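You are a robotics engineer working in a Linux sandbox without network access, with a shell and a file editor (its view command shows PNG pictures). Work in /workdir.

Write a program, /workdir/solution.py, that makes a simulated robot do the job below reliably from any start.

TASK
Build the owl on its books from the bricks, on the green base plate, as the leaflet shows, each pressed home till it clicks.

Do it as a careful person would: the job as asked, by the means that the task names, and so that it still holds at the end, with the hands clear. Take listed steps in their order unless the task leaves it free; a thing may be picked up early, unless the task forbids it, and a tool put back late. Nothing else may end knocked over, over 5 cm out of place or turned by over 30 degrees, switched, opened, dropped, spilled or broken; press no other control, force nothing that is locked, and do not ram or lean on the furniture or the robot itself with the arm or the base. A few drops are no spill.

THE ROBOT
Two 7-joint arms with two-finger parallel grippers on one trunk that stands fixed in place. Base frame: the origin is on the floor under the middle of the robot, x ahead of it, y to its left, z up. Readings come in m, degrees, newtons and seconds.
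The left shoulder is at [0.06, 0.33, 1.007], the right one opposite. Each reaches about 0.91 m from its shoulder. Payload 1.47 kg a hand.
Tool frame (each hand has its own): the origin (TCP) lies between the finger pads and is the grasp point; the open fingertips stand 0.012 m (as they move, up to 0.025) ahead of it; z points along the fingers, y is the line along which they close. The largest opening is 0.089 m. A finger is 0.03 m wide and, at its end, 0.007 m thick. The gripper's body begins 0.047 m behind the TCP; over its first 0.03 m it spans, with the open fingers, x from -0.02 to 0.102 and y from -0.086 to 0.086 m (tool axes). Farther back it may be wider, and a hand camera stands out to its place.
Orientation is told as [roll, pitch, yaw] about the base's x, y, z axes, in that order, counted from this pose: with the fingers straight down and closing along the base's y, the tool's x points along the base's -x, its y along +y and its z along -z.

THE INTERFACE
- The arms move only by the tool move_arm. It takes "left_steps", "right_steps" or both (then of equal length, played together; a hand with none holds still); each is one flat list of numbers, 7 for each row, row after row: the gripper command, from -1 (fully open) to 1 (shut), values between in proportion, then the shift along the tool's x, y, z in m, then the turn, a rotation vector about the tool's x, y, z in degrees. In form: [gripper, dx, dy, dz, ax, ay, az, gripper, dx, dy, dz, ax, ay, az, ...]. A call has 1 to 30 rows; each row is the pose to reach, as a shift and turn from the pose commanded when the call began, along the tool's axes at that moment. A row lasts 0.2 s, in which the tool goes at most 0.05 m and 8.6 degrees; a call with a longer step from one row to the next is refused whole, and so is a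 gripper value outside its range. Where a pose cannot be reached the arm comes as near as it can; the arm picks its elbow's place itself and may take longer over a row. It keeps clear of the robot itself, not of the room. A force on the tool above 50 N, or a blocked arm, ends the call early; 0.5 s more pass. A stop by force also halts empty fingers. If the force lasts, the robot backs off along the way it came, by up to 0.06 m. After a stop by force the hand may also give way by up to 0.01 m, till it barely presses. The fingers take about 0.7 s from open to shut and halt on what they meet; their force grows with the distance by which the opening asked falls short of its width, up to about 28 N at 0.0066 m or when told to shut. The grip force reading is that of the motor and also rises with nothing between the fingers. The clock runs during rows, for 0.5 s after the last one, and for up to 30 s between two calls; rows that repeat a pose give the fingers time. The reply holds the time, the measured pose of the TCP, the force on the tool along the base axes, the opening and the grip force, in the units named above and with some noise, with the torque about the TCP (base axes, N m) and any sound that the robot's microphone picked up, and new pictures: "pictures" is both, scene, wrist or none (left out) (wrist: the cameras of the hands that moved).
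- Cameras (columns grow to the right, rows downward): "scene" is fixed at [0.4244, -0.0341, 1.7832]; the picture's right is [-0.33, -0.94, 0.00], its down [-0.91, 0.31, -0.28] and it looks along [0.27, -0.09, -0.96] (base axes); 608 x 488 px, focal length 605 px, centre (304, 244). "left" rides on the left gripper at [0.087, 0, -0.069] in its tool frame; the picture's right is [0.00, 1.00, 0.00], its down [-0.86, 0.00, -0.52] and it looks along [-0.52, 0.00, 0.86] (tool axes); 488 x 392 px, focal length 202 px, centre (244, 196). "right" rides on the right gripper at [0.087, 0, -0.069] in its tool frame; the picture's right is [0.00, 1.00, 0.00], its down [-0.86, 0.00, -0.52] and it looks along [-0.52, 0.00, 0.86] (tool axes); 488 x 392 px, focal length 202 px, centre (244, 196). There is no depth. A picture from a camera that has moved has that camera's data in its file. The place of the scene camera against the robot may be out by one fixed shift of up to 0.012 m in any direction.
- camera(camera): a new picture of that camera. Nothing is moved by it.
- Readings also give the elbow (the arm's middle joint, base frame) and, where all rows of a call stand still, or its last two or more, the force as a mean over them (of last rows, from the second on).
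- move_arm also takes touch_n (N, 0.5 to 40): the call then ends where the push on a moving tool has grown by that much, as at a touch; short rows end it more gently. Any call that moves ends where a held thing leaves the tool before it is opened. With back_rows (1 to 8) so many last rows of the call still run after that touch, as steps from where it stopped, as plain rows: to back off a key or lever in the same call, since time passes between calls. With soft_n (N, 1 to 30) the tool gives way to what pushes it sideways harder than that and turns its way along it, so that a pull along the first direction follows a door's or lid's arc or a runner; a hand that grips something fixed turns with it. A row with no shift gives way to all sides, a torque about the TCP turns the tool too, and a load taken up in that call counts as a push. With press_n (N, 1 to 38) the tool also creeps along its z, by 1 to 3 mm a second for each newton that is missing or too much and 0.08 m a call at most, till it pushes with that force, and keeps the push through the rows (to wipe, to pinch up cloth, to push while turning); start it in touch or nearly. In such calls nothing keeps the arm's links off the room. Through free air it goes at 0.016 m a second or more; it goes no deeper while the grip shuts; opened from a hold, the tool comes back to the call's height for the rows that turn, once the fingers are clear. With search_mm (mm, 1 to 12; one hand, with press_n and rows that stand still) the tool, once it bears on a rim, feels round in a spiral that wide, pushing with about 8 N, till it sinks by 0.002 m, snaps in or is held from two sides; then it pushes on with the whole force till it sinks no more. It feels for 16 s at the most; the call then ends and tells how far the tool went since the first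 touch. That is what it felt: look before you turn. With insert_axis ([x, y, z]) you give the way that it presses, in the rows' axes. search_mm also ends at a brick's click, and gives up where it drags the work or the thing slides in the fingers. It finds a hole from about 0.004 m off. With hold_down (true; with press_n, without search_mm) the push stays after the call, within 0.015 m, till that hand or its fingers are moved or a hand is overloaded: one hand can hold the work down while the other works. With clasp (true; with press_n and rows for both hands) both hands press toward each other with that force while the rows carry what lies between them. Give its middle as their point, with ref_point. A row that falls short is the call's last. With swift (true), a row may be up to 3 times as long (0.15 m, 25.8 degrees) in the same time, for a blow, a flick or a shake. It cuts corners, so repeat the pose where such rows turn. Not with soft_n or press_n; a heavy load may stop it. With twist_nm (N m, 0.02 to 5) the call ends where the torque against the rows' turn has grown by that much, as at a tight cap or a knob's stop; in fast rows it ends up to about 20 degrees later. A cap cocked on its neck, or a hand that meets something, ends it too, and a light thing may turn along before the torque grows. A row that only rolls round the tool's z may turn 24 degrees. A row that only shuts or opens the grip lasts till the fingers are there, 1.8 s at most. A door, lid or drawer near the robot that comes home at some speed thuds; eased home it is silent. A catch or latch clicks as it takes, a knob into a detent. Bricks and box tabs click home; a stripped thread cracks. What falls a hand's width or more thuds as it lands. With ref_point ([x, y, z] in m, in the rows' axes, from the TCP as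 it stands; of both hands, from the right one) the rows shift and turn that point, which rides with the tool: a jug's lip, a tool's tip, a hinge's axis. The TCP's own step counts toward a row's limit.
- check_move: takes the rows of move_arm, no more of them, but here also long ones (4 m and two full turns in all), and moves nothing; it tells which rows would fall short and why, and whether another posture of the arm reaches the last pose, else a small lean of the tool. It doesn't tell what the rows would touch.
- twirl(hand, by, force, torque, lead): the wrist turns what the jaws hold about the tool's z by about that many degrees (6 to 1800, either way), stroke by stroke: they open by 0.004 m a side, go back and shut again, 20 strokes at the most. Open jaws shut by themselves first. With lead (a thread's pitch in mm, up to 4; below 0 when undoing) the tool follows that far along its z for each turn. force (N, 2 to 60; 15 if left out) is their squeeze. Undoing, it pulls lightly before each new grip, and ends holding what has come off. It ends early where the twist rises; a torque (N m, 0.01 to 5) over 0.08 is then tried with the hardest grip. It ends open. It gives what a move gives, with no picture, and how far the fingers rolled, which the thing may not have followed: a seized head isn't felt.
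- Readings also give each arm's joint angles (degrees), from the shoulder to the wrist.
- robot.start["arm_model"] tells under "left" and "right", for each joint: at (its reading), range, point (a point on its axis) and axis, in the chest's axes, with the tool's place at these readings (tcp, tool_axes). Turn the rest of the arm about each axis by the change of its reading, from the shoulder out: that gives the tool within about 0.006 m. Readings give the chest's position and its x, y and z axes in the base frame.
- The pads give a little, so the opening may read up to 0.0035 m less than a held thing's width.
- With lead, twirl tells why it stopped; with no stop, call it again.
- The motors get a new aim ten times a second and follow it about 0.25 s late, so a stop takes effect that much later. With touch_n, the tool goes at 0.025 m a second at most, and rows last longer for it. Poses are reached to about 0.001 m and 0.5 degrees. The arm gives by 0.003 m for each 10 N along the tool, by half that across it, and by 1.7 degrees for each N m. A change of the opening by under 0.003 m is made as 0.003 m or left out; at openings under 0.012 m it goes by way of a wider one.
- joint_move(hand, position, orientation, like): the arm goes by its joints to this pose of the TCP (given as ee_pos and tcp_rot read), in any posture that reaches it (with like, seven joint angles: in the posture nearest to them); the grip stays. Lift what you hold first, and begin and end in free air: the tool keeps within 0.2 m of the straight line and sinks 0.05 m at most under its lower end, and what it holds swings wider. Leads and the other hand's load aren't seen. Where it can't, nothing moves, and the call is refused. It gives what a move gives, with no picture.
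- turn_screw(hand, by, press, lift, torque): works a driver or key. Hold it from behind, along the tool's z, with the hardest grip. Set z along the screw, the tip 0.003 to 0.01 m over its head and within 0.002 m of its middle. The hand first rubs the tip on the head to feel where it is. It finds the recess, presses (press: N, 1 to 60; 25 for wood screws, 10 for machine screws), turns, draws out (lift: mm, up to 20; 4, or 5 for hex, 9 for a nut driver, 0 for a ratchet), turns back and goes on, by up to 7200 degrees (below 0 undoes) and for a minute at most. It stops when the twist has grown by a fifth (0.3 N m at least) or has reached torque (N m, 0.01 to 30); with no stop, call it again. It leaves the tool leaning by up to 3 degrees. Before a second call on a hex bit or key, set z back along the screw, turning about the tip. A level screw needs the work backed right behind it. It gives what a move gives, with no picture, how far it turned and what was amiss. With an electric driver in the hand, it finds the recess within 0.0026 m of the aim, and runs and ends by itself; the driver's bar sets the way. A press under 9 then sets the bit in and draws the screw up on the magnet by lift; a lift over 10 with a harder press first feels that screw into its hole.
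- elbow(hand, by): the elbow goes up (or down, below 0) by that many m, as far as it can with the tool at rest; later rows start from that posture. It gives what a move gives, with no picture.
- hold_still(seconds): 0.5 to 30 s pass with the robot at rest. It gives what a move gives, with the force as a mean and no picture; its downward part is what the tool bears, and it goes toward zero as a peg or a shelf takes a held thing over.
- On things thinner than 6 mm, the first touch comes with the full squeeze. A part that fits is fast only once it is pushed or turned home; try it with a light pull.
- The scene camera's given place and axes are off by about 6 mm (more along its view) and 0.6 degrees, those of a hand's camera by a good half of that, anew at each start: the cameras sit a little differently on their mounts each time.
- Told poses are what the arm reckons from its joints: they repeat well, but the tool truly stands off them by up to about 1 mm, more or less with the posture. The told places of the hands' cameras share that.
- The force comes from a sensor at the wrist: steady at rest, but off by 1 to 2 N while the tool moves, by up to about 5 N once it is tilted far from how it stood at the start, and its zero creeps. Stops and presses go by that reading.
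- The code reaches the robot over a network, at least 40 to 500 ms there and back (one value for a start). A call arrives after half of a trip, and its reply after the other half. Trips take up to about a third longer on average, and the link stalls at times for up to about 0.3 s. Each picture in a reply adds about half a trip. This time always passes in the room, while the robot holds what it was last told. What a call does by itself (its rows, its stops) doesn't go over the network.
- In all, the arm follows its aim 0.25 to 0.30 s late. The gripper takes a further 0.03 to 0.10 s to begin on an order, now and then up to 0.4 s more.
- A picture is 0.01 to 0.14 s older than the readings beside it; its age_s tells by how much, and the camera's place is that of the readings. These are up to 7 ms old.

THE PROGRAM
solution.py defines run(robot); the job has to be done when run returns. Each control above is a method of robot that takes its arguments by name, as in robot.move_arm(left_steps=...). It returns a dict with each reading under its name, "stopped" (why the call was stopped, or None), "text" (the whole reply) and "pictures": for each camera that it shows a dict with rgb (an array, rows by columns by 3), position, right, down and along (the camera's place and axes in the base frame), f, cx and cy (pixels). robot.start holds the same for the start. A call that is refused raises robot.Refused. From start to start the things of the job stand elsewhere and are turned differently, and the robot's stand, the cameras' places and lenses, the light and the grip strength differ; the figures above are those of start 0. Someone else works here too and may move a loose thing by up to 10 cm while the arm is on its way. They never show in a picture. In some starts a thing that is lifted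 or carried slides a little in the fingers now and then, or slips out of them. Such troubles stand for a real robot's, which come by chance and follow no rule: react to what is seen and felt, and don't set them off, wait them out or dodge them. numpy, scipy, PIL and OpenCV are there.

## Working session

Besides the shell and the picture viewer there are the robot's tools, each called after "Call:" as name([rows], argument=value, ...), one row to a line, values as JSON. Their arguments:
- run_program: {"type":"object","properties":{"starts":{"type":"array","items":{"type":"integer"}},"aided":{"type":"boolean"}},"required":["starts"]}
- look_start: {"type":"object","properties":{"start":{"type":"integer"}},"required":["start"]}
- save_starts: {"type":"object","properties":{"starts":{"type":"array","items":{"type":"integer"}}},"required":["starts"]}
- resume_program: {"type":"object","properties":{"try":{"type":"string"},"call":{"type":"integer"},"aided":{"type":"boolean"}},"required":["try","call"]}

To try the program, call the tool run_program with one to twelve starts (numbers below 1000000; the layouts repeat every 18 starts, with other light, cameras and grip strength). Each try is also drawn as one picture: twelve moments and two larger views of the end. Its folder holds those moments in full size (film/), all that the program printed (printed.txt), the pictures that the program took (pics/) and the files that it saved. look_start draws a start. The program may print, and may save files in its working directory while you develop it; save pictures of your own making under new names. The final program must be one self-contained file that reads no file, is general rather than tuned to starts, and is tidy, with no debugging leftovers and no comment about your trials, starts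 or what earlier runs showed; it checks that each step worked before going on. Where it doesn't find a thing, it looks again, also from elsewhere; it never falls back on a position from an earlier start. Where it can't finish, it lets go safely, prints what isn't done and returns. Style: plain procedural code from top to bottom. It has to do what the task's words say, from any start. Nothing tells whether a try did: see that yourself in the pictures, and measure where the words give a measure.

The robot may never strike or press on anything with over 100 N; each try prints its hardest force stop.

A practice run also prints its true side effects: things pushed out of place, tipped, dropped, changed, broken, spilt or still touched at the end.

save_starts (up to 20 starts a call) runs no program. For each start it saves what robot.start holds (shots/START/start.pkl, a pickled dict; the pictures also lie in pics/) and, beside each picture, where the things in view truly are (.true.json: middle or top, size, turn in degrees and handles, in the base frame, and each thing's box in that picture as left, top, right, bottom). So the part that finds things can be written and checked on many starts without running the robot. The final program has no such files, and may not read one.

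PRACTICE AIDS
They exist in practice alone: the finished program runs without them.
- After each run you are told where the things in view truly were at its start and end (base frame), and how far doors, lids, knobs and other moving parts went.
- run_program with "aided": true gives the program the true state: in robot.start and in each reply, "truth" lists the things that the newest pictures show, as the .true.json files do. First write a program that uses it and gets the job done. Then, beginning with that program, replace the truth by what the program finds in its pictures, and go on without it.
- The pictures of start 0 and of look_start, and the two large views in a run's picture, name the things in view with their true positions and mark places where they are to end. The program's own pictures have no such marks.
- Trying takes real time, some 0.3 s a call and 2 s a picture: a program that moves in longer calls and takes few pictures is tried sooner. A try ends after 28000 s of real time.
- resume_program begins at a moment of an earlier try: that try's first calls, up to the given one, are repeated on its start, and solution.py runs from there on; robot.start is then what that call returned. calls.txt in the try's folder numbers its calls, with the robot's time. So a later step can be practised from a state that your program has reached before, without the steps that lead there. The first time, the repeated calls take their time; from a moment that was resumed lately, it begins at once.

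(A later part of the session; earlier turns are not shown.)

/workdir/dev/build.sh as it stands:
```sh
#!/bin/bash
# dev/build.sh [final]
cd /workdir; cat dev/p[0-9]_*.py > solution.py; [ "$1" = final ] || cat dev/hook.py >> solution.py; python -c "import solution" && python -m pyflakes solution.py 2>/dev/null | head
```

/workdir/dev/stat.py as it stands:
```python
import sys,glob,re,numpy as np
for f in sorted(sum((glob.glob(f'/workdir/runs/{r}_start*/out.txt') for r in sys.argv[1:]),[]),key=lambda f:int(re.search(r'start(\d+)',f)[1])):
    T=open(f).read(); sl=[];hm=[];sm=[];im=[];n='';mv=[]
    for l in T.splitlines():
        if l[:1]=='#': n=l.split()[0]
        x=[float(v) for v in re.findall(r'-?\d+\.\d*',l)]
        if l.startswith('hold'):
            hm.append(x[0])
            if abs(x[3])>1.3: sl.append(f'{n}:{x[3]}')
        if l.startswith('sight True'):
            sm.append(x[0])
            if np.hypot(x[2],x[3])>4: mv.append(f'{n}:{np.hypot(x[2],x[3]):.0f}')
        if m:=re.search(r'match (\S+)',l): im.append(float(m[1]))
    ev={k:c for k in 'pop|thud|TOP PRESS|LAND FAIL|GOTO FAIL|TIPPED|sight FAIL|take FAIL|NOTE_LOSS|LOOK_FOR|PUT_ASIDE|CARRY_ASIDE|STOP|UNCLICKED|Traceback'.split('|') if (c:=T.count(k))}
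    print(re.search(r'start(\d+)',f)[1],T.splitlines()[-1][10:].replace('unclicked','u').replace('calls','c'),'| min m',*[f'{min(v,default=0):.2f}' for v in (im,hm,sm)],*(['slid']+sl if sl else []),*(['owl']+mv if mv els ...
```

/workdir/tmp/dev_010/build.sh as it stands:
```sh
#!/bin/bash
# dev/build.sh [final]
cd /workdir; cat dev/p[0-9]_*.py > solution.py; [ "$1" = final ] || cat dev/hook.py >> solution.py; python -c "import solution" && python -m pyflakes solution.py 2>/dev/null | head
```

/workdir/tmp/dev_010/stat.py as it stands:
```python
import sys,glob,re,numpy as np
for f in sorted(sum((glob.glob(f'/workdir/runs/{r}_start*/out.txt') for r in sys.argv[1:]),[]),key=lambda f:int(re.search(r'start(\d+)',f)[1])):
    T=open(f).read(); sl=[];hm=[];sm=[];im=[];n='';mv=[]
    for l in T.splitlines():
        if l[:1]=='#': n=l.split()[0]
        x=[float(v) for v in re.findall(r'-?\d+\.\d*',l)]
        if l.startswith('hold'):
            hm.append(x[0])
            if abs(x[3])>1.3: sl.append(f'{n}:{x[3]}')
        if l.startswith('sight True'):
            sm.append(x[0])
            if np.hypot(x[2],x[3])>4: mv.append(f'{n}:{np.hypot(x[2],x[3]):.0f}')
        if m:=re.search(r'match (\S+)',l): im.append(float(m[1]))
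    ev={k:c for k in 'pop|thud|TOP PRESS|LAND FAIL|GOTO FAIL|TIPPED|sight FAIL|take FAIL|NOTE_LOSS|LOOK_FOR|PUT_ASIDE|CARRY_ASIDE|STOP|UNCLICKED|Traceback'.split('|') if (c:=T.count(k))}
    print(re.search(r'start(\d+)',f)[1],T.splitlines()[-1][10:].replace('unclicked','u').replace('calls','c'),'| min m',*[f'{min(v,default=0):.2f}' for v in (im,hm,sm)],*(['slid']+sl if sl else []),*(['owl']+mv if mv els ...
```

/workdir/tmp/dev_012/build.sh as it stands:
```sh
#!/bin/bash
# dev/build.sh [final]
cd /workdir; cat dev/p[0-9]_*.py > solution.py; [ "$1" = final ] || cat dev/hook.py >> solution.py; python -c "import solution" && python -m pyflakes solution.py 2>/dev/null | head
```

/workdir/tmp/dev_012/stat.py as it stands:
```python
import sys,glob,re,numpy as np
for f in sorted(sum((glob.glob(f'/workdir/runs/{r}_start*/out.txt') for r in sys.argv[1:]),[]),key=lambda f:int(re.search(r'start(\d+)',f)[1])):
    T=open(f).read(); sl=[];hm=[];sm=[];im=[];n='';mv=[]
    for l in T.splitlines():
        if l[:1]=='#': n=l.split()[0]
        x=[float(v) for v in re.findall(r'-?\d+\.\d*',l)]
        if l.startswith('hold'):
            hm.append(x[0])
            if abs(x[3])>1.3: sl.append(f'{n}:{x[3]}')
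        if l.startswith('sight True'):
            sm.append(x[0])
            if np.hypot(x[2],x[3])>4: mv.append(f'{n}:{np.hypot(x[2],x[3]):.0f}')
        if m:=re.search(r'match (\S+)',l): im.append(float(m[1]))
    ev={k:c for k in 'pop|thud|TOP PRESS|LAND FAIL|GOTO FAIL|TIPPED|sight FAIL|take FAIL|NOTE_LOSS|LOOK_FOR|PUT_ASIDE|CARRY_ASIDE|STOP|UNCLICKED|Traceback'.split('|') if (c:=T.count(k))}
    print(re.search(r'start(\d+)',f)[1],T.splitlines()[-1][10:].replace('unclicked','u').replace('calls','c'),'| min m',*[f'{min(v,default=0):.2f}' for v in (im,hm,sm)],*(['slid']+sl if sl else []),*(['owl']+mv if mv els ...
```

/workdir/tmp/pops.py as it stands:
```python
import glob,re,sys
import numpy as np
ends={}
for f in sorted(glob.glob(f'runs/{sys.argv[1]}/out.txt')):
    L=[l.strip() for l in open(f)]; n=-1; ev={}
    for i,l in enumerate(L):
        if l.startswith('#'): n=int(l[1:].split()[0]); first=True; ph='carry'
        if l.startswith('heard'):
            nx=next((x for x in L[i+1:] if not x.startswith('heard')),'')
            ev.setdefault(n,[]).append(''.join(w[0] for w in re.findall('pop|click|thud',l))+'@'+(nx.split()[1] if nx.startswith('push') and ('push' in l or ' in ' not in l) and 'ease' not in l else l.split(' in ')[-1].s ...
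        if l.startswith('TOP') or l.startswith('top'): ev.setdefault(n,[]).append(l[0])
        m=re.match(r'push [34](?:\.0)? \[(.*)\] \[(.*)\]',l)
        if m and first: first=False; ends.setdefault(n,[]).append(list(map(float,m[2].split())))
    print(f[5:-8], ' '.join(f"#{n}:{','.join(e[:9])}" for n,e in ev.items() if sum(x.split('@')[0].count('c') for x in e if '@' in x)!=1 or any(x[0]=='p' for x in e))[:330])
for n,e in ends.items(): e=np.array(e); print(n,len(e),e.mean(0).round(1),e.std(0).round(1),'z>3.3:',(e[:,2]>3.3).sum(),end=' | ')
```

View /workdir/tmp/m.png

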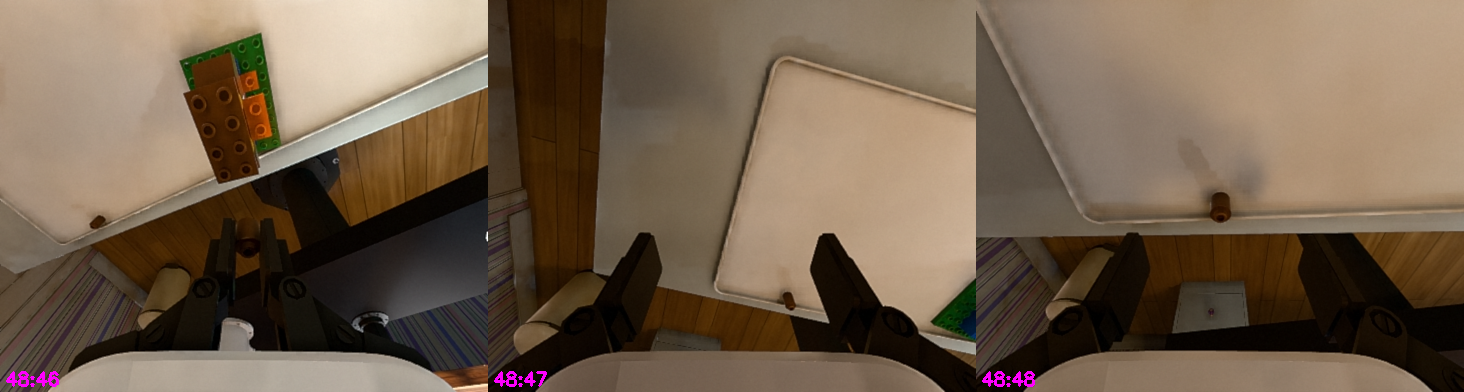

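```bash
cd /workdir && dev/build.sh && grep -c "DROPS=0" solution.py && rm -rf tmp/dev_015 && cp -r dev tmp/dev_015 && df -h . | tail -1
```

```text
1
/dev/vda        252G  4.2G   77G   6% /
```

Call:
run_program(starts=[96,97,98,99,100,101,102,103,104,105,106,107], aided=false)

```text
start 96: the program ran to its end; ended at 1224 s after 536 calls; force stops 0; side effects: none; picture: runs/015_start96/film.png
truly, at the start (base frame, m): green base plate middle [0.655, -0.076, 0.75], turned -13.0 degrees; blue two-by-three brick middle [0.63, -0.335, 0.756], turned -171.0 degrees; blue two-by-three brick middle [0.629, -0.457, 0.756], turned -96.0 degrees; red two-by-four brick middle [0.662, 0.282, 0.756], turned 69.0 degrees; orange one-by-three building plate middle [0.709, 0.358, 0.745], turned 160.0 degrees; brown two-by-two building plate middle [0.641, -0.24, 0.75], turned 100.0 degrees; orange one-by-three building plate middle [0.792, 0.105, 0.75], turned -107.0 degrees; brown two-by-four brick middle [0.766, -0.336, 0.756], turned -107.0 degrees; brown two-by-two brick middle [0.572, -0.301, 0.756], turned 89.0 degrees; white two-by-two brick middle [0.565, -0.488, 0.756], turned -12.0 degrees; brown two-by-two brick middle [0.686, -0.424, 0.756], turned 89.0 degrees; brown two-by-two sloped brick middle [0.744, 0.281, 0.756], turned -91.0 degrees; white two-by-two brick middle [0.752, -0.24, 0.756], turned 67.0 degrees; brown two-by-two sloped brick middle [0.636, 0.081, 0.756], turned -24.0 degrees; orange two-by-three building plate middle [0.733, 0.109, 0.75], turned 89.0 degrees; brown two-by-four building plate middle [0.656, 0.179, 0.75], turned -113.0 degrees
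truly, at the end (base frame, m): green base plate middle [0.624, -0.028, 0.75], turned 15.0 degrees; blue two-by-three brick middle [0.601, -0.035, 0.763], turned -165.0 degrees; blue two-by-three brick middle [0.648, -0.022, 0.763], turned 15.0 degrees; red two-by-four brick middle [0.624, -0.028, 0.782], turned 15.0 degrees; orange one-by-three building plate middle [0.65, -0.03, 0.795], turned 105.0 degrees; orange one-by-three building plate middle [0.603, -0.043, 0.795], turned -75.0 degrees; brown two-by-four brick middle [0.624, -0.029, 0.808], turned -165.0 degrees; brown two-by-two brick middle [0.594, -0.037, 0.827], turned 106.0 degrees; white two-by-two brick middle [0.625, -0.029, 0.846], turned 15.0 degrees; brown two-by-two brick middle [0.655, -0.02, 0.827], turned 105.0 degrees; brown two-by-two sloped brick middle [0.655, -0.02, 0.846], turned 16.0 degrees; white two-by-two brick middle [0.625, -0.029, 0.827], turned 105.0 degrees; brown two-by-two sloped brick middle [0.594, -0.037, 0.846], turned -164.0 degrees; orange two-by-three building plate middle [0.627, -0.037, 0.859], turned 105.0 degrees; brown two-by-four building plate middle [0.625, -0.029, 0.865], turned -165.0 degrees; yellow round brick middle [0.64, -0.025, 0.878], turned -164.0 degrees
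The owl is built.

start 97: the program ran to its end; ended at 1267 s after 553 calls; force stops 0; side effects: none; picture: runs/015_start97/film.png
truly, at the start (base frame, m): green base plate middle [0.692, -0.117, 0.745], turned 61.0 degrees; blue two-by-three brick middle [0.621, -0.316, 0.751], turned 76.0 degrees; blue two-by-three brick middle [0.66, -0.508, 0.751], turned -153.0 degrees; red two-by-four brick middle [0.851, 0.258, 0.751], turned 149.0 degrees; orange one-by-three building plate middle [0.611, 0.105, 0.745], turned -95.0 degrees; brown two-by-two building plate middle [0.709, -0.282, 0.745], turned -47.0 degrees; orange one-by-three building plate middle [0.843, 0.139, 0.745], turned -101.0 degrees; brown two-by-four brick middle [0.733, -0.363, 0.751], turned -91.0 degrees; brown two-by-two brick middle [0.543, -0.28, 0.751], turned 29.0 degrees; white two-by-two brick middle [0.517, -0.483, 0.751], turned 20.0 degrees; brown two-by-two brick middle [0.633, -0.405, 0.751], turned -106.0 degrees; brown two-by-two sloped brick middle [0.674, 0.27, 0.751], turned 176.0 degrees; white two-by-two brick middle [0.648, -0.226, 0.751], turned 141.0 degrees; brown two-by-two sloped brick middle [0.703, 0.084, 0.751], turned -100.0 degrees; orange two-by-three building plate middle [0.784, 0.056, 0.745], turned -2.0 degrees; brown two-by-four building plate middle [0.727, 0.18, 0.745], turned -8.0 degrees
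truly, at the end (base frame, m): green base plate middle [0.618, -0.034, 0.745], turned 78.0 degrees; blue two-by-three brick middle [0.623, -0.01, 0.758], turned 78.0 degrees; blue two-by-three brick middle [0.613, -0.057, 0.758], turned -102.0 degrees; red two-by-four brick middle [0.618, -0.034, 0.777], turned 78.0 degrees; orange one-by-three building plate middle [0.616, -0.009, 0.79], turned -12.0 degrees; orange one-by-three building plate middle [0.606, -0.055, 0.79], turned 168.0 degrees; brown two-by-four brick middle [0.618, -0.034, 0.803], turned 78.0 degrees; brown two-by-two brick middle [0.625, -0.002, 0.822], turned 78.0 degrees; white two-by-two brick middle [0.618, -0.034, 0.841], turned 168.0 degrees; brown two-by-two brick middle [0.612, -0.065, 0.822], turned -12.0 degrees; brown two-by-two sloped brick middle [0.612, -0.065, 0.841], turned -102.0 degrees; white two-by-two brick middle [0.618, -0.034, 0.822], turned 168.0 degrees; brown two-by-two sloped brick middle [0.625, -0.002, 0.841], turned 78.0 degrees; orange two-by-three building plate middle [0.611, -0.032, 0.854], turned -12.0 degrees; brown two-by-four building plate middle [0.618, -0.034, 0.86], turned 78.0 degrees; yellow round brick middle [0.615, -0.05, 0.873], turned 78.0 degrees
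The owl is built.

start 98: the program ran to its end; ended at 1278 s after 555 calls; force stops 0; side effects: none; picture: runs/015_start98/film.png
truly, at the start (base frame, m): green base plate middle [0.738, -0.083, 0.755], turned 93.0 degrees; blue two-by-three brick middle [0.62, -0.304, 0.761], turned 80.0 degrees; blue two-by-three brick middle [0.596, -0.484, 0.761], turned -150.0 degrees; red two-by-four brick middle [0.607, 0.042, 0.761], turned 112.0 degrees; orange one-by-three building plate middle [0.639, 0.342, 0.755], turned -4.0 degrees; brown two-by-two building plate middle [0.554, -0.266, 0.755], turned -111.0 degrees; orange one-by-three building plate middle [0.809, 0.137, 0.755], turned -164.0 degrees; brown two-by-four brick middle [0.69, -0.256, 0.761], turned -96.0 degrees; brown two-by-two brick middle [0.558, -0.21, 0.761], turned 158.0 degrees; white two-by-two brick middle [0.698, -0.356, 0.761], turned 18.0 degrees; brown two-by-two brick middle [0.671, -0.446, 0.761], turned 60.0 degrees; brown two-by-two sloped brick middle [0.769, 0.282, 0.761], turned -95.0 degrees; white two-by-two brick middle [0.62, -0.213, 0.761], turned -164.0 degrees; brown two-by-two sloped brick middle [0.692, 0.276, 0.761], turned 102.0 degrees; orange two-by-three building plate middle [0.77, 0.079, 0.755], turned 35.0 degrees; brown two-by-four building plate middle [0.686, 0.178, 0.755], turned -95.0 degrees
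truly, at the end (base frame, m): green base plate middle [0.62, -0.005, 0.755], turned 92.0 degrees; blue two-by-three brick middle [0.619, 0.019, 0.768], turned 92.0 degrees; blue two-by-three brick middle [0.621, -0.029, 0.768], turned -88.0 degrees; red two-by-four brick middle [0.62, -0.005, 0.787], turned 92.0 degrees; orange one-by-three building plate middle [0.613, -0.029, 0.8], turned 2.0 degrees; orange one-by-three building plate middle [0.611, 0.019, 0.8], turned 2.0 degrees; brown two-by-four brick middle [0.62, -0.005, 0.812], turned -88.0 degrees; brown two-by-two brick middle [0.619, 0.027, 0.832], turned -88.0 degrees; white two-by-two brick middle [0.62, -0.005, 0.851], turned 92.0 degrees; brown two-by-two brick middle [0.621, -0.037, 0.832], turned -178.0 degrees; brown two-by-two sloped brick middle [0.621, -0.037, 0.851], turned -88.0 degrees; brown two-by-two sloped brick middle [0.619, 0.027, 0.851], turned 92.0 degrees; orange two-by-three building plate middle [0.612, -0.005, 0.864], turned 2.0 degrees; brown two-by-four building plate middle [0.62, -0.005, 0.87], turned -87.0 degrees; yellow round brick middle [0.621, -0.021, 0.883], turned 93.0 degrees; brown two-by-four building plate middle [0.62, -0.005, 0.896], turned 92.0 degrees
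The owl is built.

start 99: the program ran to its end; ended at 1189 s after 536 calls; force stops 0; side effects: none; picture: runs/015_start99/film.png
truly, at the start (base frame, m): green base plate middle [0.604, 0.032, 0.743], turned 159.0 degrees; blue two-by-three brick middle [0.672, -0.179, 0.749], turned -54.0 degrees; blue two-by-three brick middle [0.694, -0.356, 0.749], turned 11.0 degrees; red two-by-four brick middle [0.626, 0.437, 0.749], turned 9.0 degrees; orange one-by-three building plate middle [0.702, 0.394, 0.743], turned -87.0 degrees; brown two-by-two building plate middle [0.747, -0.166, 0.743], turned -99.0 degrees; orange one-by-three building plate middle [0.523, 0.375, 0.743], turned 126.0 degrees; brown two-by-four brick middle [0.74, -0.096, 0.749], turned 118.0 degrees; brown two-by-two brick middle [0.583, -0.176, 0.749], turned 98.0 degrees; white two-by-two brick middle [0.77, -0.286, 0.749], turned -53.0 degrees; brown two-by-two brick middle [0.609, -0.366, 0.749], turned -155.0 degrees; brown two-by-two sloped brick middle [0.687, 0.271, 0.749], turned 151.0 degrees; white two-by-two brick middle [0.642, -0.102, 0.749], turned -86.0 degrees; brown two-by-two sloped brick middle [0.578, 0.288, 0.749], turned -114.0 degrees; orange two-by-three building plate middle [0.723, 0.17, 0.743], turned -72.0 degrees; brown two-by-four building plate middle [0.548, 0.193, 0.743], turned 167.0 degrees
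truly, at the end (base frame, m): green base plate middle [0.599, 0.038, 0.743], turned 162.0 degrees; blue two-by-three brick middle [0.576, 0.045, 0.756], turned -18.0 degrees; blue two-by-three brick middle [0.621, 0.03, 0.756], turned -18.0 degrees; red two-by-four brick middle [0.599, 0.038, 0.775], turned -18.0 degrees; orange one-by-three building plate middle [0.619, 0.023, 0.788], turned -109.0 degrees; orange one-by-three building plate middle [0.573, 0.038, 0.788], turned 72.0 degrees; brown two-by-four brick middle [0.599, 0.038, 0.801], turned 162.0 degrees; brown two-by-two brick middle [0.568, 0.048, 0.82], turned 72.0 degrees; brown two-by-two brick middle [0.629, 0.028, 0.82], turned -108.0 degrees; brown two-by-two sloped brick middle [0.568, 0.048, 0.839], turned 162.0 degrees; brown two-by-two sloped brick middle [0.629, 0.028, 0.839], turned -18.0 degrees; orange two-by-three building plate middle [0.596, 0.03, 0.852], turned -108.0 degrees; brown two-by-four building plate middle [0.599, 0.038, 0.858], turned -18.0 degrees; yellow round brick middle [0.614, 0.033, 0.871], turned -108.0 degrees; brown two-by-four building plate middle [0.599, 0.038, 0.884], turned 162.0 degrees; brown round brick middle [0.619, 0.023, 0.896], turned 57.0 degrees
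The owl is built.

start 100: the program ran to its end; ended at 1323 s after 539 calls; force stops 0; side effects: none; picture: runs/015_start100/film.png
truly, at the start (base frame, m): green base plate middle [0.631, 0.105, 0.75], turned -21.0 degrees; blue two-by-three brick middle [0.622, -0.108, 0.757], turned 89.0 degrees; blue two-by-three brick middle [0.831, -0.202, 0.757], turned -107.0 degrees; red two-by-four brick middle [0.421, 0.473, 0.752], turned -143.0 degrees; orange one-by-three building plate middle [0.697, 0.334, 0.75], turned -9.0 degrees; brown two-by-two building plate middle [0.749, -0.155, 0.75], turned -142.0 degrees; orange one-by-three building plate middle [0.556, 0.262, 0.75], turned 10.0 degrees; brown two-by-four brick middle [0.743, -0.059, 0.757], turned -45.0 degrees; brown two-by-two brick middle [0.622, -0.165, 0.757], turned 106.0 degrees; white two-by-two brick middle [0.766, -0.21, 0.757], turned -147.0 degrees; brown two-by-two brick middle [0.721, -0.307, 0.757], turned 134.0 degrees; brown two-by-two sloped brick middle [0.603, 0.46, 0.757], turned 45.0 degrees; white two-by-two brick middle [0.678, -0.068, 0.757], turned -63.0 degrees; brown two-by-two sloped brick middle [0.724, 0.284, 0.757], turned -46.0 degrees; orange two-by-three building plate middle [0.618, 0.295, 0.75], turned -24.0 degrees; brown two-by-four building plate middle [0.594, 0.217, 0.75], turned 8.0 degrees
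truly, at the end (base frame, m): green base plate middle [0.591, 0.066, 0.75], turned -69.0 degrees; blue two-by-three brick middle [0.583, 0.088, 0.763], turned -69.0 degrees; blue two-by-three brick middle [0.6, 0.044, 0.763], turned -69.0 degrees; red two-by-four brick middle [0.592, 0.066, 0.782], turned -69.0 degrees; orange one-by-three building plate middle [0.593, 0.041, 0.795], turned 21.0 degrees; orange one-by-three building plate middle [0.575, 0.085, 0.795], turned -159.0 degrees; brown two-by-four brick middle [0.592, 0.066, 0.808], turned -69.0 degrees; brown two-by-two brick middle [0.603, 0.036, 0.827], turned -159.0 degrees; white two-by-two brick middle [0.592, 0.066, 0.827], turned -69.0 degrees; brown two-by-two brick middle [0.58, 0.096, 0.827], turned -159.0 degrees; brown two-by-two sloped brick middle [0.603, 0.036, 0.846], turned -69.0 degrees; white two-by-two brick middle [0.592, 0.066, 0.847], turned 21.0 degrees; brown two-by-two sloped brick middle [0.58, 0.096, 0.846], turned 111.0 degrees; orange two-by-three building plate middle [0.584, 0.063, 0.859], turned -159.0 degrees; brown two-by-four building plate middle [0.592, 0.066, 0.866], turned -69.0 degrees; yellow round brick middle [0.598, 0.051, 0.878], turned 21.0 degrees
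The owl is built.

start 101: the program ran to its end; ended at 1664 s after 609 calls; force stops 0; side effects: none; picture: runs/015_start101/film.png
truly, at the start (base frame, m): green base plate middle [0.647, 0.056, 0.76], turned 158.0 degrees; blue two-by-three brick middle [0.711, -0.167, 0.766], turned -129.0 degrees; blue two-by-three brick middle [0.837, -0.187, 0.766], turned -172.0 degrees; red two-by-four brick middle [0.672, 0.468, 0.766], turned 107.0 degrees; orange one-by-three building plate middle [0.54, 0.321, 0.76], turned -40.0 degrees; brown two-by-two building plate middle [0.772, -0.141, 0.76], turned -10.0 degrees; orange one-by-three building plate middle [0.555, 0.376, 0.76], turned -167.0 degrees; brown two-by-four brick middle [0.741, -0.075, 0.766], turned -77.0 degrees; brown two-by-two brick middle [0.624, -0.149, 0.766], turned 104.0 degrees; white two-by-two brick middle [0.727, -0.26, 0.766], turned -99.0 degrees; brown two-by-two brick middle [0.814, -0.304, 0.766], turned -148.0 degrees; brown two-by-two sloped brick middle [0.736, 0.332, 0.766], turned 0.0 degrees; white two-by-two brick middle [0.675, -0.069, 0.766], turned -80.0 degrees; brown two-by-two sloped brick middle [0.607, 0.301, 0.766], turned -150.0 degrees; orange two-by-three building plate middle [0.664, 0.282, 0.76], turned 92.0 degrees; brown two-by-four building plate middle [0.63, 0.385, 0.76], turned -162.0 degrees
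truly, at the end (base frame, m): green base plate middle [0.611, 0.047, 0.76], turned 112.0 degrees; blue two-by-three brick middle [0.602, 0.069, 0.773], turned 112.0 degrees; blue two-by-three brick middle [0.62, 0.025, 0.773], turned -68.0 degrees; red two-by-four brick middle [0.611, 0.047, 0.792], turned 112.0 degrees; orange one-by-three building plate middle [0.595, 0.066, 0.805], turned 22.0 degrees; orange one-by-three building plate middle [0.613, 0.022, 0.805], turned -158.0 degrees; brown two-by-four brick middle [0.611, 0.047, 0.818], turned -68.0 degrees; brown two-by-two brick middle [0.599, 0.077, 0.837], turned -159.0 degrees; white two-by-two brick middle [0.611, 0.047, 0.856], turned 22.0 degrees; brown two-by-two brick middle [0.623, 0.017, 0.837], turned 112.0 degrees; brown two-by-two sloped brick middle [0.623, 0.017, 0.856], turned -68.0 degrees; white two-by-two brick middle [0.611, 0.047, 0.837], turned 22.0 degrees; brown two-by-two sloped brick middle [0.599, 0.077, 0.856], turned 111.0 degrees; orange two-by-three building plate middle [0.604, 0.044, 0.869], turned 22.0 degrees; brown two-by-four building plate middle [0.611, 0.047, 0.875], turned -68.0 degrees; yellow round brick middle [0.617, 0.032, 0.888], turned -158.0 degrees
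The owl is built.

start 102: the program ran to its end; ended at 1210 s after 516 calls; force stops 0; side effects: none; picture: runs/015_start102/film.png
truly, at the start (base frame, m): green base plate middle [0.434, -0.006, 0.754], turned 158.0 degrees; blue two-by-three brick middle [0.409, -0.252, 0.76], turned 79.0 degrees; blue two-by-three brick middle [0.47, -0.418, 0.76], turned 140.0 degrees; red two-by-four brick middle [0.478, 0.246, 0.76], turned -86.0 degrees; orange one-by-three building plate middle [0.395, 0.116, 0.754], turned 39.0 degrees; brown two-by-two building plate middle [0.47, -0.282, 0.754], turned 85.0 degrees; orange one-by-three building plate middle [0.607, 0.345, 0.754], turned 30.0 degrees; brown two-by-four brick middle [0.51, -0.17, 0.76], turned 149.0 degrees; brown two-by-two brick middle [0.364, -0.194, 0.76], turned -156.0 degrees; white two-by-two brick middle [0.332, -0.384, 0.76], turned 147.0 degrees; brown two-by-two brick middle [0.484, -0.359, 0.76], turned 115.0 degrees; brown two-by-two sloped brick middle [0.425, 0.363, 0.76], turned -144.0 degrees; white two-by-two brick middle [0.532, -0.293, 0.76], turned -80.0 degrees; brown two-by-two sloped brick middle [0.472, 0.13, 0.76], turned 94.0 degrees; orange two-by-three building plate middle [0.542, 0.161, 0.754], turned 84.0 degrees; brown two-by-four building plate middle [0.598, 0.199, 0.754], turned 78.0 degrees
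truly, at the end (base frame, m): green base plate middle [0.42, -0.002, 0.754], turned 155.0 degrees; blue two-by-three brick middle [0.398, 0.008, 0.766], turned 155.0 degrees; blue two-by-three brick middle [0.442, -0.012, 0.766], turned 155.0 degrees; red two-by-four brick middle [0.42, -0.002, 0.786], turned -25.0 degrees; orange one-by-three building plate middle [0.395, 0.001, 0.798], turned -115.0 degrees; brown two-by-two building plate middle [0.42, -0.002, 0.798], turned 65.0 degrees; orange one-by-three building plate middle [0.438, -0.02, 0.798], turned 65.0 degrees; brown two-by-four brick middle [0.42, -0.002, 0.811], turned 155.0 degrees; brown two-by-two brick middle [0.391, 0.012, 0.83], turned -116.0 degrees; white two-by-two brick middle [0.42, -0.002, 0.85], turned 155.0 degrees; brown two-by-two brick middle [0.449, -0.016, 0.83], turned 65.0 degrees; brown two-by-two sloped brick middle [0.449, -0.016, 0.85], turned -25.0 degrees; white two-by-two brick middle [0.42, -0.002, 0.83], turned -115.0 degrees; brown two-by-two sloped brick middle [0.391, 0.012, 0.85], turned 154.0 degrees; orange two-by-three building plate middle [0.417, -0.009, 0.862], turned 65.0 degrees; brown two-by-four building plate middle [0.42, -0.002, 0.869], turned -25.0 degrees
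The owl is built.

start 103: the program ran to its end; ended at 1370 s after 602 calls; force stops 0; side effects: none; picture: runs/015_start103/film.png
truly, at the start (base frame, m): green base plate middle [0.564, -0.001, 0.759], turned -97.0 degrees; blue two-by-three brick middle [0.563, -0.23, 0.765], turned 95.0 degrees; blue two-by-three brick middle [0.517, -0.411, 0.765], turned 17.0 degrees; red two-by-four brick middle [0.499, 0.35, 0.765], turned -84.0 degrees; orange one-by-three building plate middle [0.435, 0.219, 0.759], turned -82.0 degrees; brown two-by-two building plate middle [0.688, -0.22, 0.759], turned 64.0 degrees; orange one-by-three building plate middle [0.43, 0.305, 0.759], turned -85.0 degrees; brown two-by-four brick middle [0.618, -0.146, 0.765], turned 162.0 degrees; brown two-by-two brick middle [0.496, -0.229, 0.765], turned 99.0 degrees; white two-by-two brick middle [0.483, -0.282, 0.765], turned -16.0 degrees; brown two-by-two brick middle [0.55, -0.303, 0.765], turned 134.0 degrees; brown two-by-two sloped brick middle [0.561, 0.374, 0.765], turned -80.0 degrees; white two-by-two brick middle [0.554, -0.154, 0.765], turned -85.0 degrees; brown two-by-two sloped brick middle [0.502, 0.155, 0.765], turned 108.0 degrees; orange two-by-three building plate middle [0.632, 0.168, 0.759], turned 133.0 degrees; brown two-by-four building plate middle [0.507, 0.253, 0.759], turned -81.0 degrees
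truly, at the end (base frame, m): green base plate middle [0.542, 0.003, 0.759], turned -101.0 degrees; blue two-by-three brick middle [0.546, 0.027, 0.771], turned 79.0 degrees; blue two-by-three brick middle [0.537, -0.02, 0.771], turned 79.0 degrees; red two-by-four brick middle [0.542, 0.003, 0.791], turned -101.0 degrees; orange one-by-three building plate middle [0.538, 0.028, 0.803], turned -11.0 degrees; orange one-by-three building plate middle [0.529, -0.019, 0.803], turned 169.0 degrees; brown two-by-four brick middle [0.542, 0.003, 0.816], turned -101.0 degrees; brown two-by-two brick middle [0.548, 0.035, 0.835], turned 79.0 degrees; white two-by-two brick middle [0.542, 0.003, 0.855], turned 79.0 degrees; brown two-by-two brick middle [0.536, -0.028, 0.835], turned 169.0 degrees; brown two-by-two sloped brick middle [0.536, -0.028, 0.855], turned -101.0 degrees; white two-by-two brick middle [0.542, 0.003, 0.835], turned -11.0 degrees; brown two-by-two sloped brick middle [0.548, 0.035, 0.855], turned 79.0 degrees; orange two-by-three building plate middle [0.534, 0.005, 0.868], turned -11.0 degrees; brown two-by-four building plate middle [0.542, 0.003, 0.874], turned -101.0 degrees; yellow round brick middle [0.539, -0.013, 0.887], turned -11.0 degrees
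The owl is built.

start 104: the program ran to its end; ended at 1315 s after 522 calls; force stops 0; side effects: none; picture: runs/015_start104/film.png
truly, at the start (base frame, m): green base plate middle [0.527, 0.017, 0.75], turned 32.0 degrees; blue two-by-three brick middle [0.475, -0.186, 0.756], turned 80.0 degrees; blue two-by-three brick middle [0.455, -0.328, 0.756], turned -100.0 degrees; red two-by-four brick middle [0.564, 0.39, 0.756], turned -99.0 degrees; orange one-by-three building plate middle [0.648, 0.191, 0.75], turned -109.0 degrees; brown two-by-two building plate middle [0.525, -0.104, 0.75], turned -7.0 degrees; orange one-by-three building plate middle [0.498, 0.306, 0.75], turned -81.0 degrees; brown two-by-four brick middle [0.555, -0.159, 0.756], turned 180.0 degrees; brown two-by-two brick middle [0.414, -0.18, 0.756], turned -113.0 degrees; white two-by-two brick middle [0.516, -0.311, 0.756], turned -85.0 degrees; brown two-by-two brick middle [0.615, -0.269, 0.756], turned -126.0 degrees; brown two-by-two sloped brick middle [0.63, 0.398, 0.756], turned -95.0 degrees; white two-by-two brick middle [0.41, -0.376, 0.756], turned -11.0 degrees; brown two-by-two sloped brick middle [0.472, 0.248, 0.756], turned -155.0 degrees; orange two-by-three building plate middle [0.605, 0.227, 0.75], turned 84.0 degrees; brown two-by-four building plate middle [0.546, 0.294, 0.75], turned -96.0 degrees
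truly, at the end (base frame, m): green base plate middle [0.504, 0.019, 0.75], turned 32.0 degrees; blue two-by-three brick middle [0.524, 0.031, 0.763], turned 32.0 degrees; blue two-by-three brick middle [0.483, 0.006, 0.763], turned -148.0 degrees; red two-by-four brick middle [0.504, 0.019, 0.782], turned -148.0 degrees; orange one-by-three building plate middle [0.52, 0.038, 0.795], turned -58.0 degrees; orange one-by-three building plate middle [0.479, 0.013, 0.795], turned -58.0 degrees; brown two-by-four brick middle [0.504, 0.018, 0.808], turned -148.0 degrees; brown two-by-two brick middle [0.531, 0.035, 0.827], turned -149.0 degrees; white two-by-two brick middle [0.504, 0.018, 0.827], turned -58.0 degrees; brown two-by-two brick middle [0.476, 0.002, 0.827], turned -149.0 degrees; brown two-by-two sloped brick middle [0.476, 0.002, 0.846], turned -149.0 degrees; white two-by-two brick middle [0.504, 0.018, 0.846], turned -58.0 degrees; brown two-by-two sloped brick middle [0.531, 0.035, 0.846], turned 31.0 degrees; orange two-by-three building plate middle [0.5, 0.025, 0.859], turned 122.0 degrees; brown two-by-four building plate middle [0.504, 0.018, 0.865], turned -148.0 degrees; yellow round brick middle [0.49, 0.01, 0.878], turned 32.0 degrees
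The owl is built.

start 105: the program ran to its end; ended at 1246 s after 526 calls; force stops 0; side effects: none; picture: runs/015_start105/film.png
truly, at the start (base frame, m): green base plate middle [0.512, 0.062, 0.745], turned -48.0 degrees; blue two-by-three brick middle [0.528, -0.229, 0.751], turned 93.0 degrees; blue two-by-three brick middle [0.538, -0.299, 0.751], turned 69.0 degrees; red two-by-four brick middle [0.479, 0.352, 0.751], turned -85.0 degrees; orange one-by-three building plate middle [0.394, 0.234, 0.745], turned 104.0 degrees; brown two-by-two building plate middle [0.468, -0.21, 0.745], turned -66.0 degrees; orange one-by-three building plate middle [0.4, 0.33, 0.745], turned -37.0 degrees; brown two-by-four brick middle [0.586, -0.167, 0.751], turned -83.0 degrees; brown two-by-two brick middle [0.638, -0.185, 0.751], turned -20.0 degrees; white two-by-two brick middle [0.684, -0.275, 0.751], turned 18.0 degrees; brown two-by-two brick middle [0.482, -0.428, 0.751], turned -130.0 degrees; brown two-by-two sloped brick middle [0.571, 0.355, 0.751], turned 137.0 degrees; white two-by-two brick middle [0.521, -0.153, 0.751], turned -86.0 degrees; brown two-by-two sloped brick middle [0.618, 0.21, 0.751], turned -98.0 degrees; orange two-by-three building plate middle [0.558, 0.203, 0.745], turned 98.0 degrees; brown two-by-four building plate middle [0.487, 0.224, 0.745], turned -17.0 degrees
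truly, at the end (base frame, m): green base plate middle [0.499, 0.064, 0.745], turned -45.0 degrees; blue two-by-three brick middle [0.482, 0.081, 0.758], turned 135.0 degrees; blue two-by-three brick middle [0.516, 0.047, 0.758], turned -45.0 degrees; red two-by-four brick middle [0.499, 0.064, 0.777], turned -45.0 degrees; orange one-by-three building plate middle [0.477, 0.076, 0.79], turned -135.0 degrees; orange one-by-three building plate middle [0.511, 0.042, 0.79], turned 45.0 degrees; brown two-by-four brick middle [0.499, 0.064, 0.802], turned -45.0 degrees; brown two-by-two brick middle [0.477, 0.087, 0.822], turned 135.0 degrees; white two-by-two brick middle [0.5, 0.064, 0.841], turned 45.0 degrees; brown two-by-two brick middle [0.522, 0.042, 0.822], turned -135.0 degrees; brown two-by-two sloped brick middle [0.522, 0.042, 0.841], turned -45.0 degrees; white two-by-two brick middle [0.499, 0.064, 0.822], turned -135.0 degrees; brown two-by-two sloped brick middle [0.477, 0.087, 0.841], turned 135.0 degrees; orange two-by-three building plate middle [0.494, 0.059, 0.854], turned 45.0 degrees; brown two-by-four building plate middle [0.5, 0.064, 0.86], turned -45.0 degrees; yellow round brick middle [0.511, 0.053, 0.873], turned 45.0 degrees
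The owl is built.

start 106: the program ran to its end; ended at 1954 s after 874 calls; force stops 0; side effects: none; picture: runs/015_start106/film.png
truly, at the start (base frame, m): green base plate middle [0.767, 0.013, 0.752], turned 157.0 degrees; blue two-by-three brick middle [0.783, -0.283, 0.758], turned 78.0 degrees; blue two-by-three brick middle [0.777, -0.402, 0.758], turned -82.0 degrees; red two-by-four brick middle [0.706, 0.334, 0.758], turned 68.0 degrees; orange one-by-three building plate middle [0.62, 0.26, 0.752], turned 127.0 degrees; brown two-by-two building plate middle [0.721, -0.3, 0.752], turned 89.0 degrees; orange one-by-three building plate middle [0.596, 0.072, 0.752], turned -128.0 degrees; brown two-by-four brick middle [0.724, -0.223, 0.758], turned -93.0 degrees; brown two-by-two brick middle [0.6, -0.24, 0.758], turned -79.0 degrees; white two-by-two brick middle [0.582, -0.42, 0.758], turned -138.0 degrees; brown two-by-two brick middle [0.659, -0.307, 0.758], turned 105.0 degrees; brown two-by-two sloped brick middle [0.769, 0.319, 0.758], turned -91.0 degrees; white two-by-two brick middle [0.654, -0.215, 0.758], turned 105.0 degrees; brown two-by-two sloped brick middle [0.753, 0.159, 0.758], turned 86.0 degrees; orange two-by-three building plate middle [0.76, 0.241, 0.752], turned -70.0 degrees; brown two-by-four building plate middle [0.672, 0.185, 0.752], turned -178.0 degrees
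truly, at the end (base frame, m): green base plate middle [0.652, -0.011, 0.752], turned 110.0 degrees; blue two-by-three brick middle [0.644, 0.012, 0.764], turned 110.0 degrees; blue two-by-three brick middle [0.66, -0.033, 0.764], turned 110.0 degrees; orange one-by-three building plate middle [0.636, 0.009, 0.796], turned -160.0 degrees; orange one-by-three building plate middle [0.653, -0.036, 0.796], turned 20.0 degrees; brown two-by-two brick middle [0.641, 0.019, 0.828], turned 20.0 degrees; brown two-by-two brick middle [0.663, -0.041, 0.829], turned -160.0 degrees; brown two-by-two sloped brick middle [0.663, -0.041, 0.848], turned -70.0 degrees; brown two-by-two sloped brick middle [0.641, 0.019, 0.848], turned 110.0 degrees; orange two-by-three building plate middle [0.644, -0.014, 0.86], turned -160.0 degrees; brown two-by-four building plate middle [0.652, -0.011, 0.867], turned -70.0 degrees; yellow round brick middle [0.657, -0.026, 0.88], turned 110.0 degrees; yellow round brick middle [0.646, 0.004, 0.88], turned -160.0 degrees; brown two-by-four building plate middle [0.652, -0.011, 0.893], turned -70.0 degrees; brown round brick middle [0.636, 0.009, 0.905], turned 135.0 degrees; brown round brick middle [0.652, -0.036, 0.905], turned -74.0 degrees
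Not finished: all parts are on, but not every click was heard.

start 107: the program ran to its end; ended at 1157 s after 523 calls; force stops 0; side effects: none; picture: runs/015_start107/film.png
truly, at the start (base frame, m): green base plate middle [0.491, 0.095, 0.744], turned -72.0 degrees; blue two-by-three brick middle [0.545, -0.161, 0.75], turned 91.0 degrees; blue two-by-three brick middle [0.674, -0.269, 0.75], turned 85.0 degrees; red two-by-four brick middle [0.429, 0.385, 0.75], turned -75.0 degrees; orange one-by-three building plate middle [0.462, 0.247, 0.744], turned -127.0 degrees; brown two-by-two building plate middle [0.484, -0.157, 0.744], turned 141.0 degrees; orange one-by-three building plate middle [0.522, 0.237, 0.744], turned -78.0 degrees; brown two-by-four brick middle [0.604, -0.1, 0.75], turned -85.0 degrees; brown two-by-two brick middle [0.68, -0.169, 0.75], turned -65.0 degrees; white two-by-two brick middle [0.52, -0.282, 0.75], turned 110.0 degrees; brown two-by-two brick middle [0.506, -0.358, 0.75], turned -24.0 degrees; brown two-by-two sloped brick middle [0.553, 0.466, 0.75], turned -127.0 degrees; white two-by-two brick middle [0.54, -0.084, 0.75], turned -88.0 degrees; brown two-by-two sloped brick middle [0.625, 0.199, 0.75], turned -23.0 degrees; orange two-by-three building plate middle [0.65, 0.293, 0.744], turned 77.0 degrees; brown two-by-four building plate middle [0.495, 0.359, 0.744], turned 92.0 degrees
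truly, at the end (base frame, m): green base plate middle [0.48, 0.103, 0.744], turned -76.0 degrees; blue two-by-three brick middle [0.475, 0.126, 0.757], turned 104.0 degrees; blue two-by-three brick middle [0.486, 0.079, 0.757], turned 104.0 degrees; red two-by-four brick middle [0.48, 0.103, 0.776], turned -76.0 degrees; orange one-by-three building plate middle [0.478, 0.077, 0.789], turned -166.0 degrees; orange one-by-three building plate middle [0.467, 0.124, 0.789], turned -166.0 degrees; brown two-by-four brick middle [0.48, 0.103, 0.802], turned -76.0 degrees; brown two-by-two brick middle [0.473, 0.134, 0.821], turned 14.0 degrees; white two-by-two brick middle [0.481, 0.103, 0.84], turned -166.0 degrees; brown two-by-two brick middle [0.488, 0.071, 0.821], turned -166.0 degrees; brown two-by-two sloped brick middle [0.488, 0.071, 0.84], turned -76.0 degrees; white two-by-two brick middle [0.48, 0.103, 0.821], turned -166.0 degrees; brown two-by-two sloped brick middle [0.473, 0.134, 0.84], turned 104.0 degrees; orange two-by-three building plate middle [0.473, 0.101, 0.853], turned 14.0 degrees; brown two-by-four building plate middle [0.481, 0.102, 0.859], turned 104.0 degrees; yellow round brick middle [0.485, 0.087, 0.872], turned -166.0 degrees
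The owl is built.
```

```bash
cd /workdir; python dev/stat.py 015; python tmp/pops.py '015*' | cut -c1-900
```

```text
96 20 u 0 c 536 t 3737 | min m 0.34 0.07 0.28 | CARRY_ASIDE:3
97 20 u 0 c 553 t 3957 | min m 0.30 0.02 0.23 | TOP PRESS:1 CARRY_ASIDE:2
98 20 u 0 c 555 t 3837 | min m 0.37 -0.02 0.22 | CARRY_ASIDE:4
99 20 u 0 c 536 t 3768 | min m 0.32 0.08 0.28 | pop:2 TOP PRESS:1 LOOK_FOR:1 CARRY_ASIDE:2
100 20 u 0 c 539 t 3898 | min m 0.30 0.04 0.24 slid #13:-2.0 | pop:1 LOOK_FOR:1 CARRY_ASIDE:2
101 20 u 0 c 607 t 4416 | min m 0.34 0.05 0.25 slid #10:2.1 | GOTO FAIL:2 LOOK_FOR:3 PUT_ASIDE:1 CARRY_ASIDE:7
102 20 u 0 c 516 t 3762 | min m 0.37 0.15 0.30 slid #0:3.8 | LOOK_FOR:1 CARRY_ASIDE:1
103 20 u 0 c 602 t 4386 | min m 0.39 0.27 0.23 slid #10:2.5 #11:3.7 | pop:8 TOP PRESS:11 UNCLICKED:1
104 20 u 0 c 522 t 4085 | min m 0.29 0.14 0.27 slid #10:2.5 | take FAIL:1 LOOK_FOR:1 CARRY_ASIDE:1
105 20 u 0 c 526 t 3722 | min m 0.36 0.05 0.23 slid #6:6.0 #8:3.4 #10:3.4 | pop:2 LOOK_FOR:1 CARRY_ASIDE:1
106 20 u 1 c 874 t 5156 | min m 0.38 0.26 0.27 | pop:13 TOP PRESS:26 LOOK_FOR:1 CARRY_ASIDE:4
107 20 u 0 c 523 t 3707 | min m 0.30 0.05 0.30 | pop:2 TOP PRESS:2 CARRY_ASIDE:1
015_start100 #12:c@18.0,t,t,t,pc@9.0
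015_start101 
015_start102 
015_start103 #7:c@14.4,p@ease_off,T,c@15.0 #10:p@travel,c@20.0,T,T,T,T,T,T,T #11:c@4,p@4,cc@20.0 #12:p@4,c@14.4,T,T,T,c@9.0,t,t,t #18:pc@4,pcpccpc@4
015_start104 
015_start105 #12:p@14.4,cc@18.0,t,t,t,pc@9.0
015_start106 #3:c@14.4,p@let_go,T,c@9.0 #19:pccpcpcp@3.667,T,T,T,p@15.0,T,c@11.4,T,T
015_start107 #12:p@14.4,cc@18.0,t,p@ease_off,T,c@9.0,t
015_start96 
015_start97 
015_start98 
015_start99 #12:p@4,c@16.0,c@20.0,p@ease_off,T,c@15.0,t,t,t
0 12 [-0.  -0.2  3. ] [0.6 0.5 0.3] z>3.3: 1 | 1 12 [ 0.  -0.4  3.1] [0.7 0.6 0.6] z>3.3: 1 | 2 12 [-0.5 -0.1  3.1] [0.7 0.6 0.2] z>3.3: 1 | 3 12 [-0.  -0.5  2.8] [0.3 0.6 0.4] z>3.3: 1 | 4 12 [-0.2 -0.3  0.7] [0.6 0.3 0.9] z>3.3: 0 | 5 12 [-0.2 -0.3  1. ] [0.4 0.5 1.1] z>3.3: 1 | 6 12 [-0.2 -0.3  3.2] [0.5 0.4 0.3] z>3.3: 2 | 7 12 [ 0.1 -0.2  3. ] [0.6 0.2 0.2] z>3.3: 0 | 8 12 [-0.2 -0.4  1.5] [0.3 0.4 1. ] z>3.3: 0 | 9 12 [ 0.1 -0.1  1.2] [0.5 0.6 0.9] z>3.3: 0 | 10 12 [0.1 0.2 3. ] [0.3 0.4 0.4] z>3.3: 3 | 11 12 [-0.1 -0.2  3.3] [0.4 0.5 1.1] z>3.3: 2 | 12 12 [0.  0.  3.2] [0.4 0.4 0.7] z>3.3: 3 | 13 12 [ 0.1 -0.1  3.1] [0.2 0.2 0.5] z>3.3: 4 | 14 12 [0.2 0.  3.3] [0.4 0.3 0.6] z>3.3: 5 | 15 12 [ 0.1 -0.   3. ] [0.3 0.4 0.3] z>3.3: 1 | 16 12 [-0.1  0.1  2.8] [0.7 0.3 0.3] z>3.3: 1 | 17 12 [-0.  -0.1  3.3] [0.3 0.4 0.3] z>3.3: 5 | 18 12 [-0.2 -0.2  1.7] [0.4 0.3 1.5] z>3.3: 2 | 19 12 [
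```

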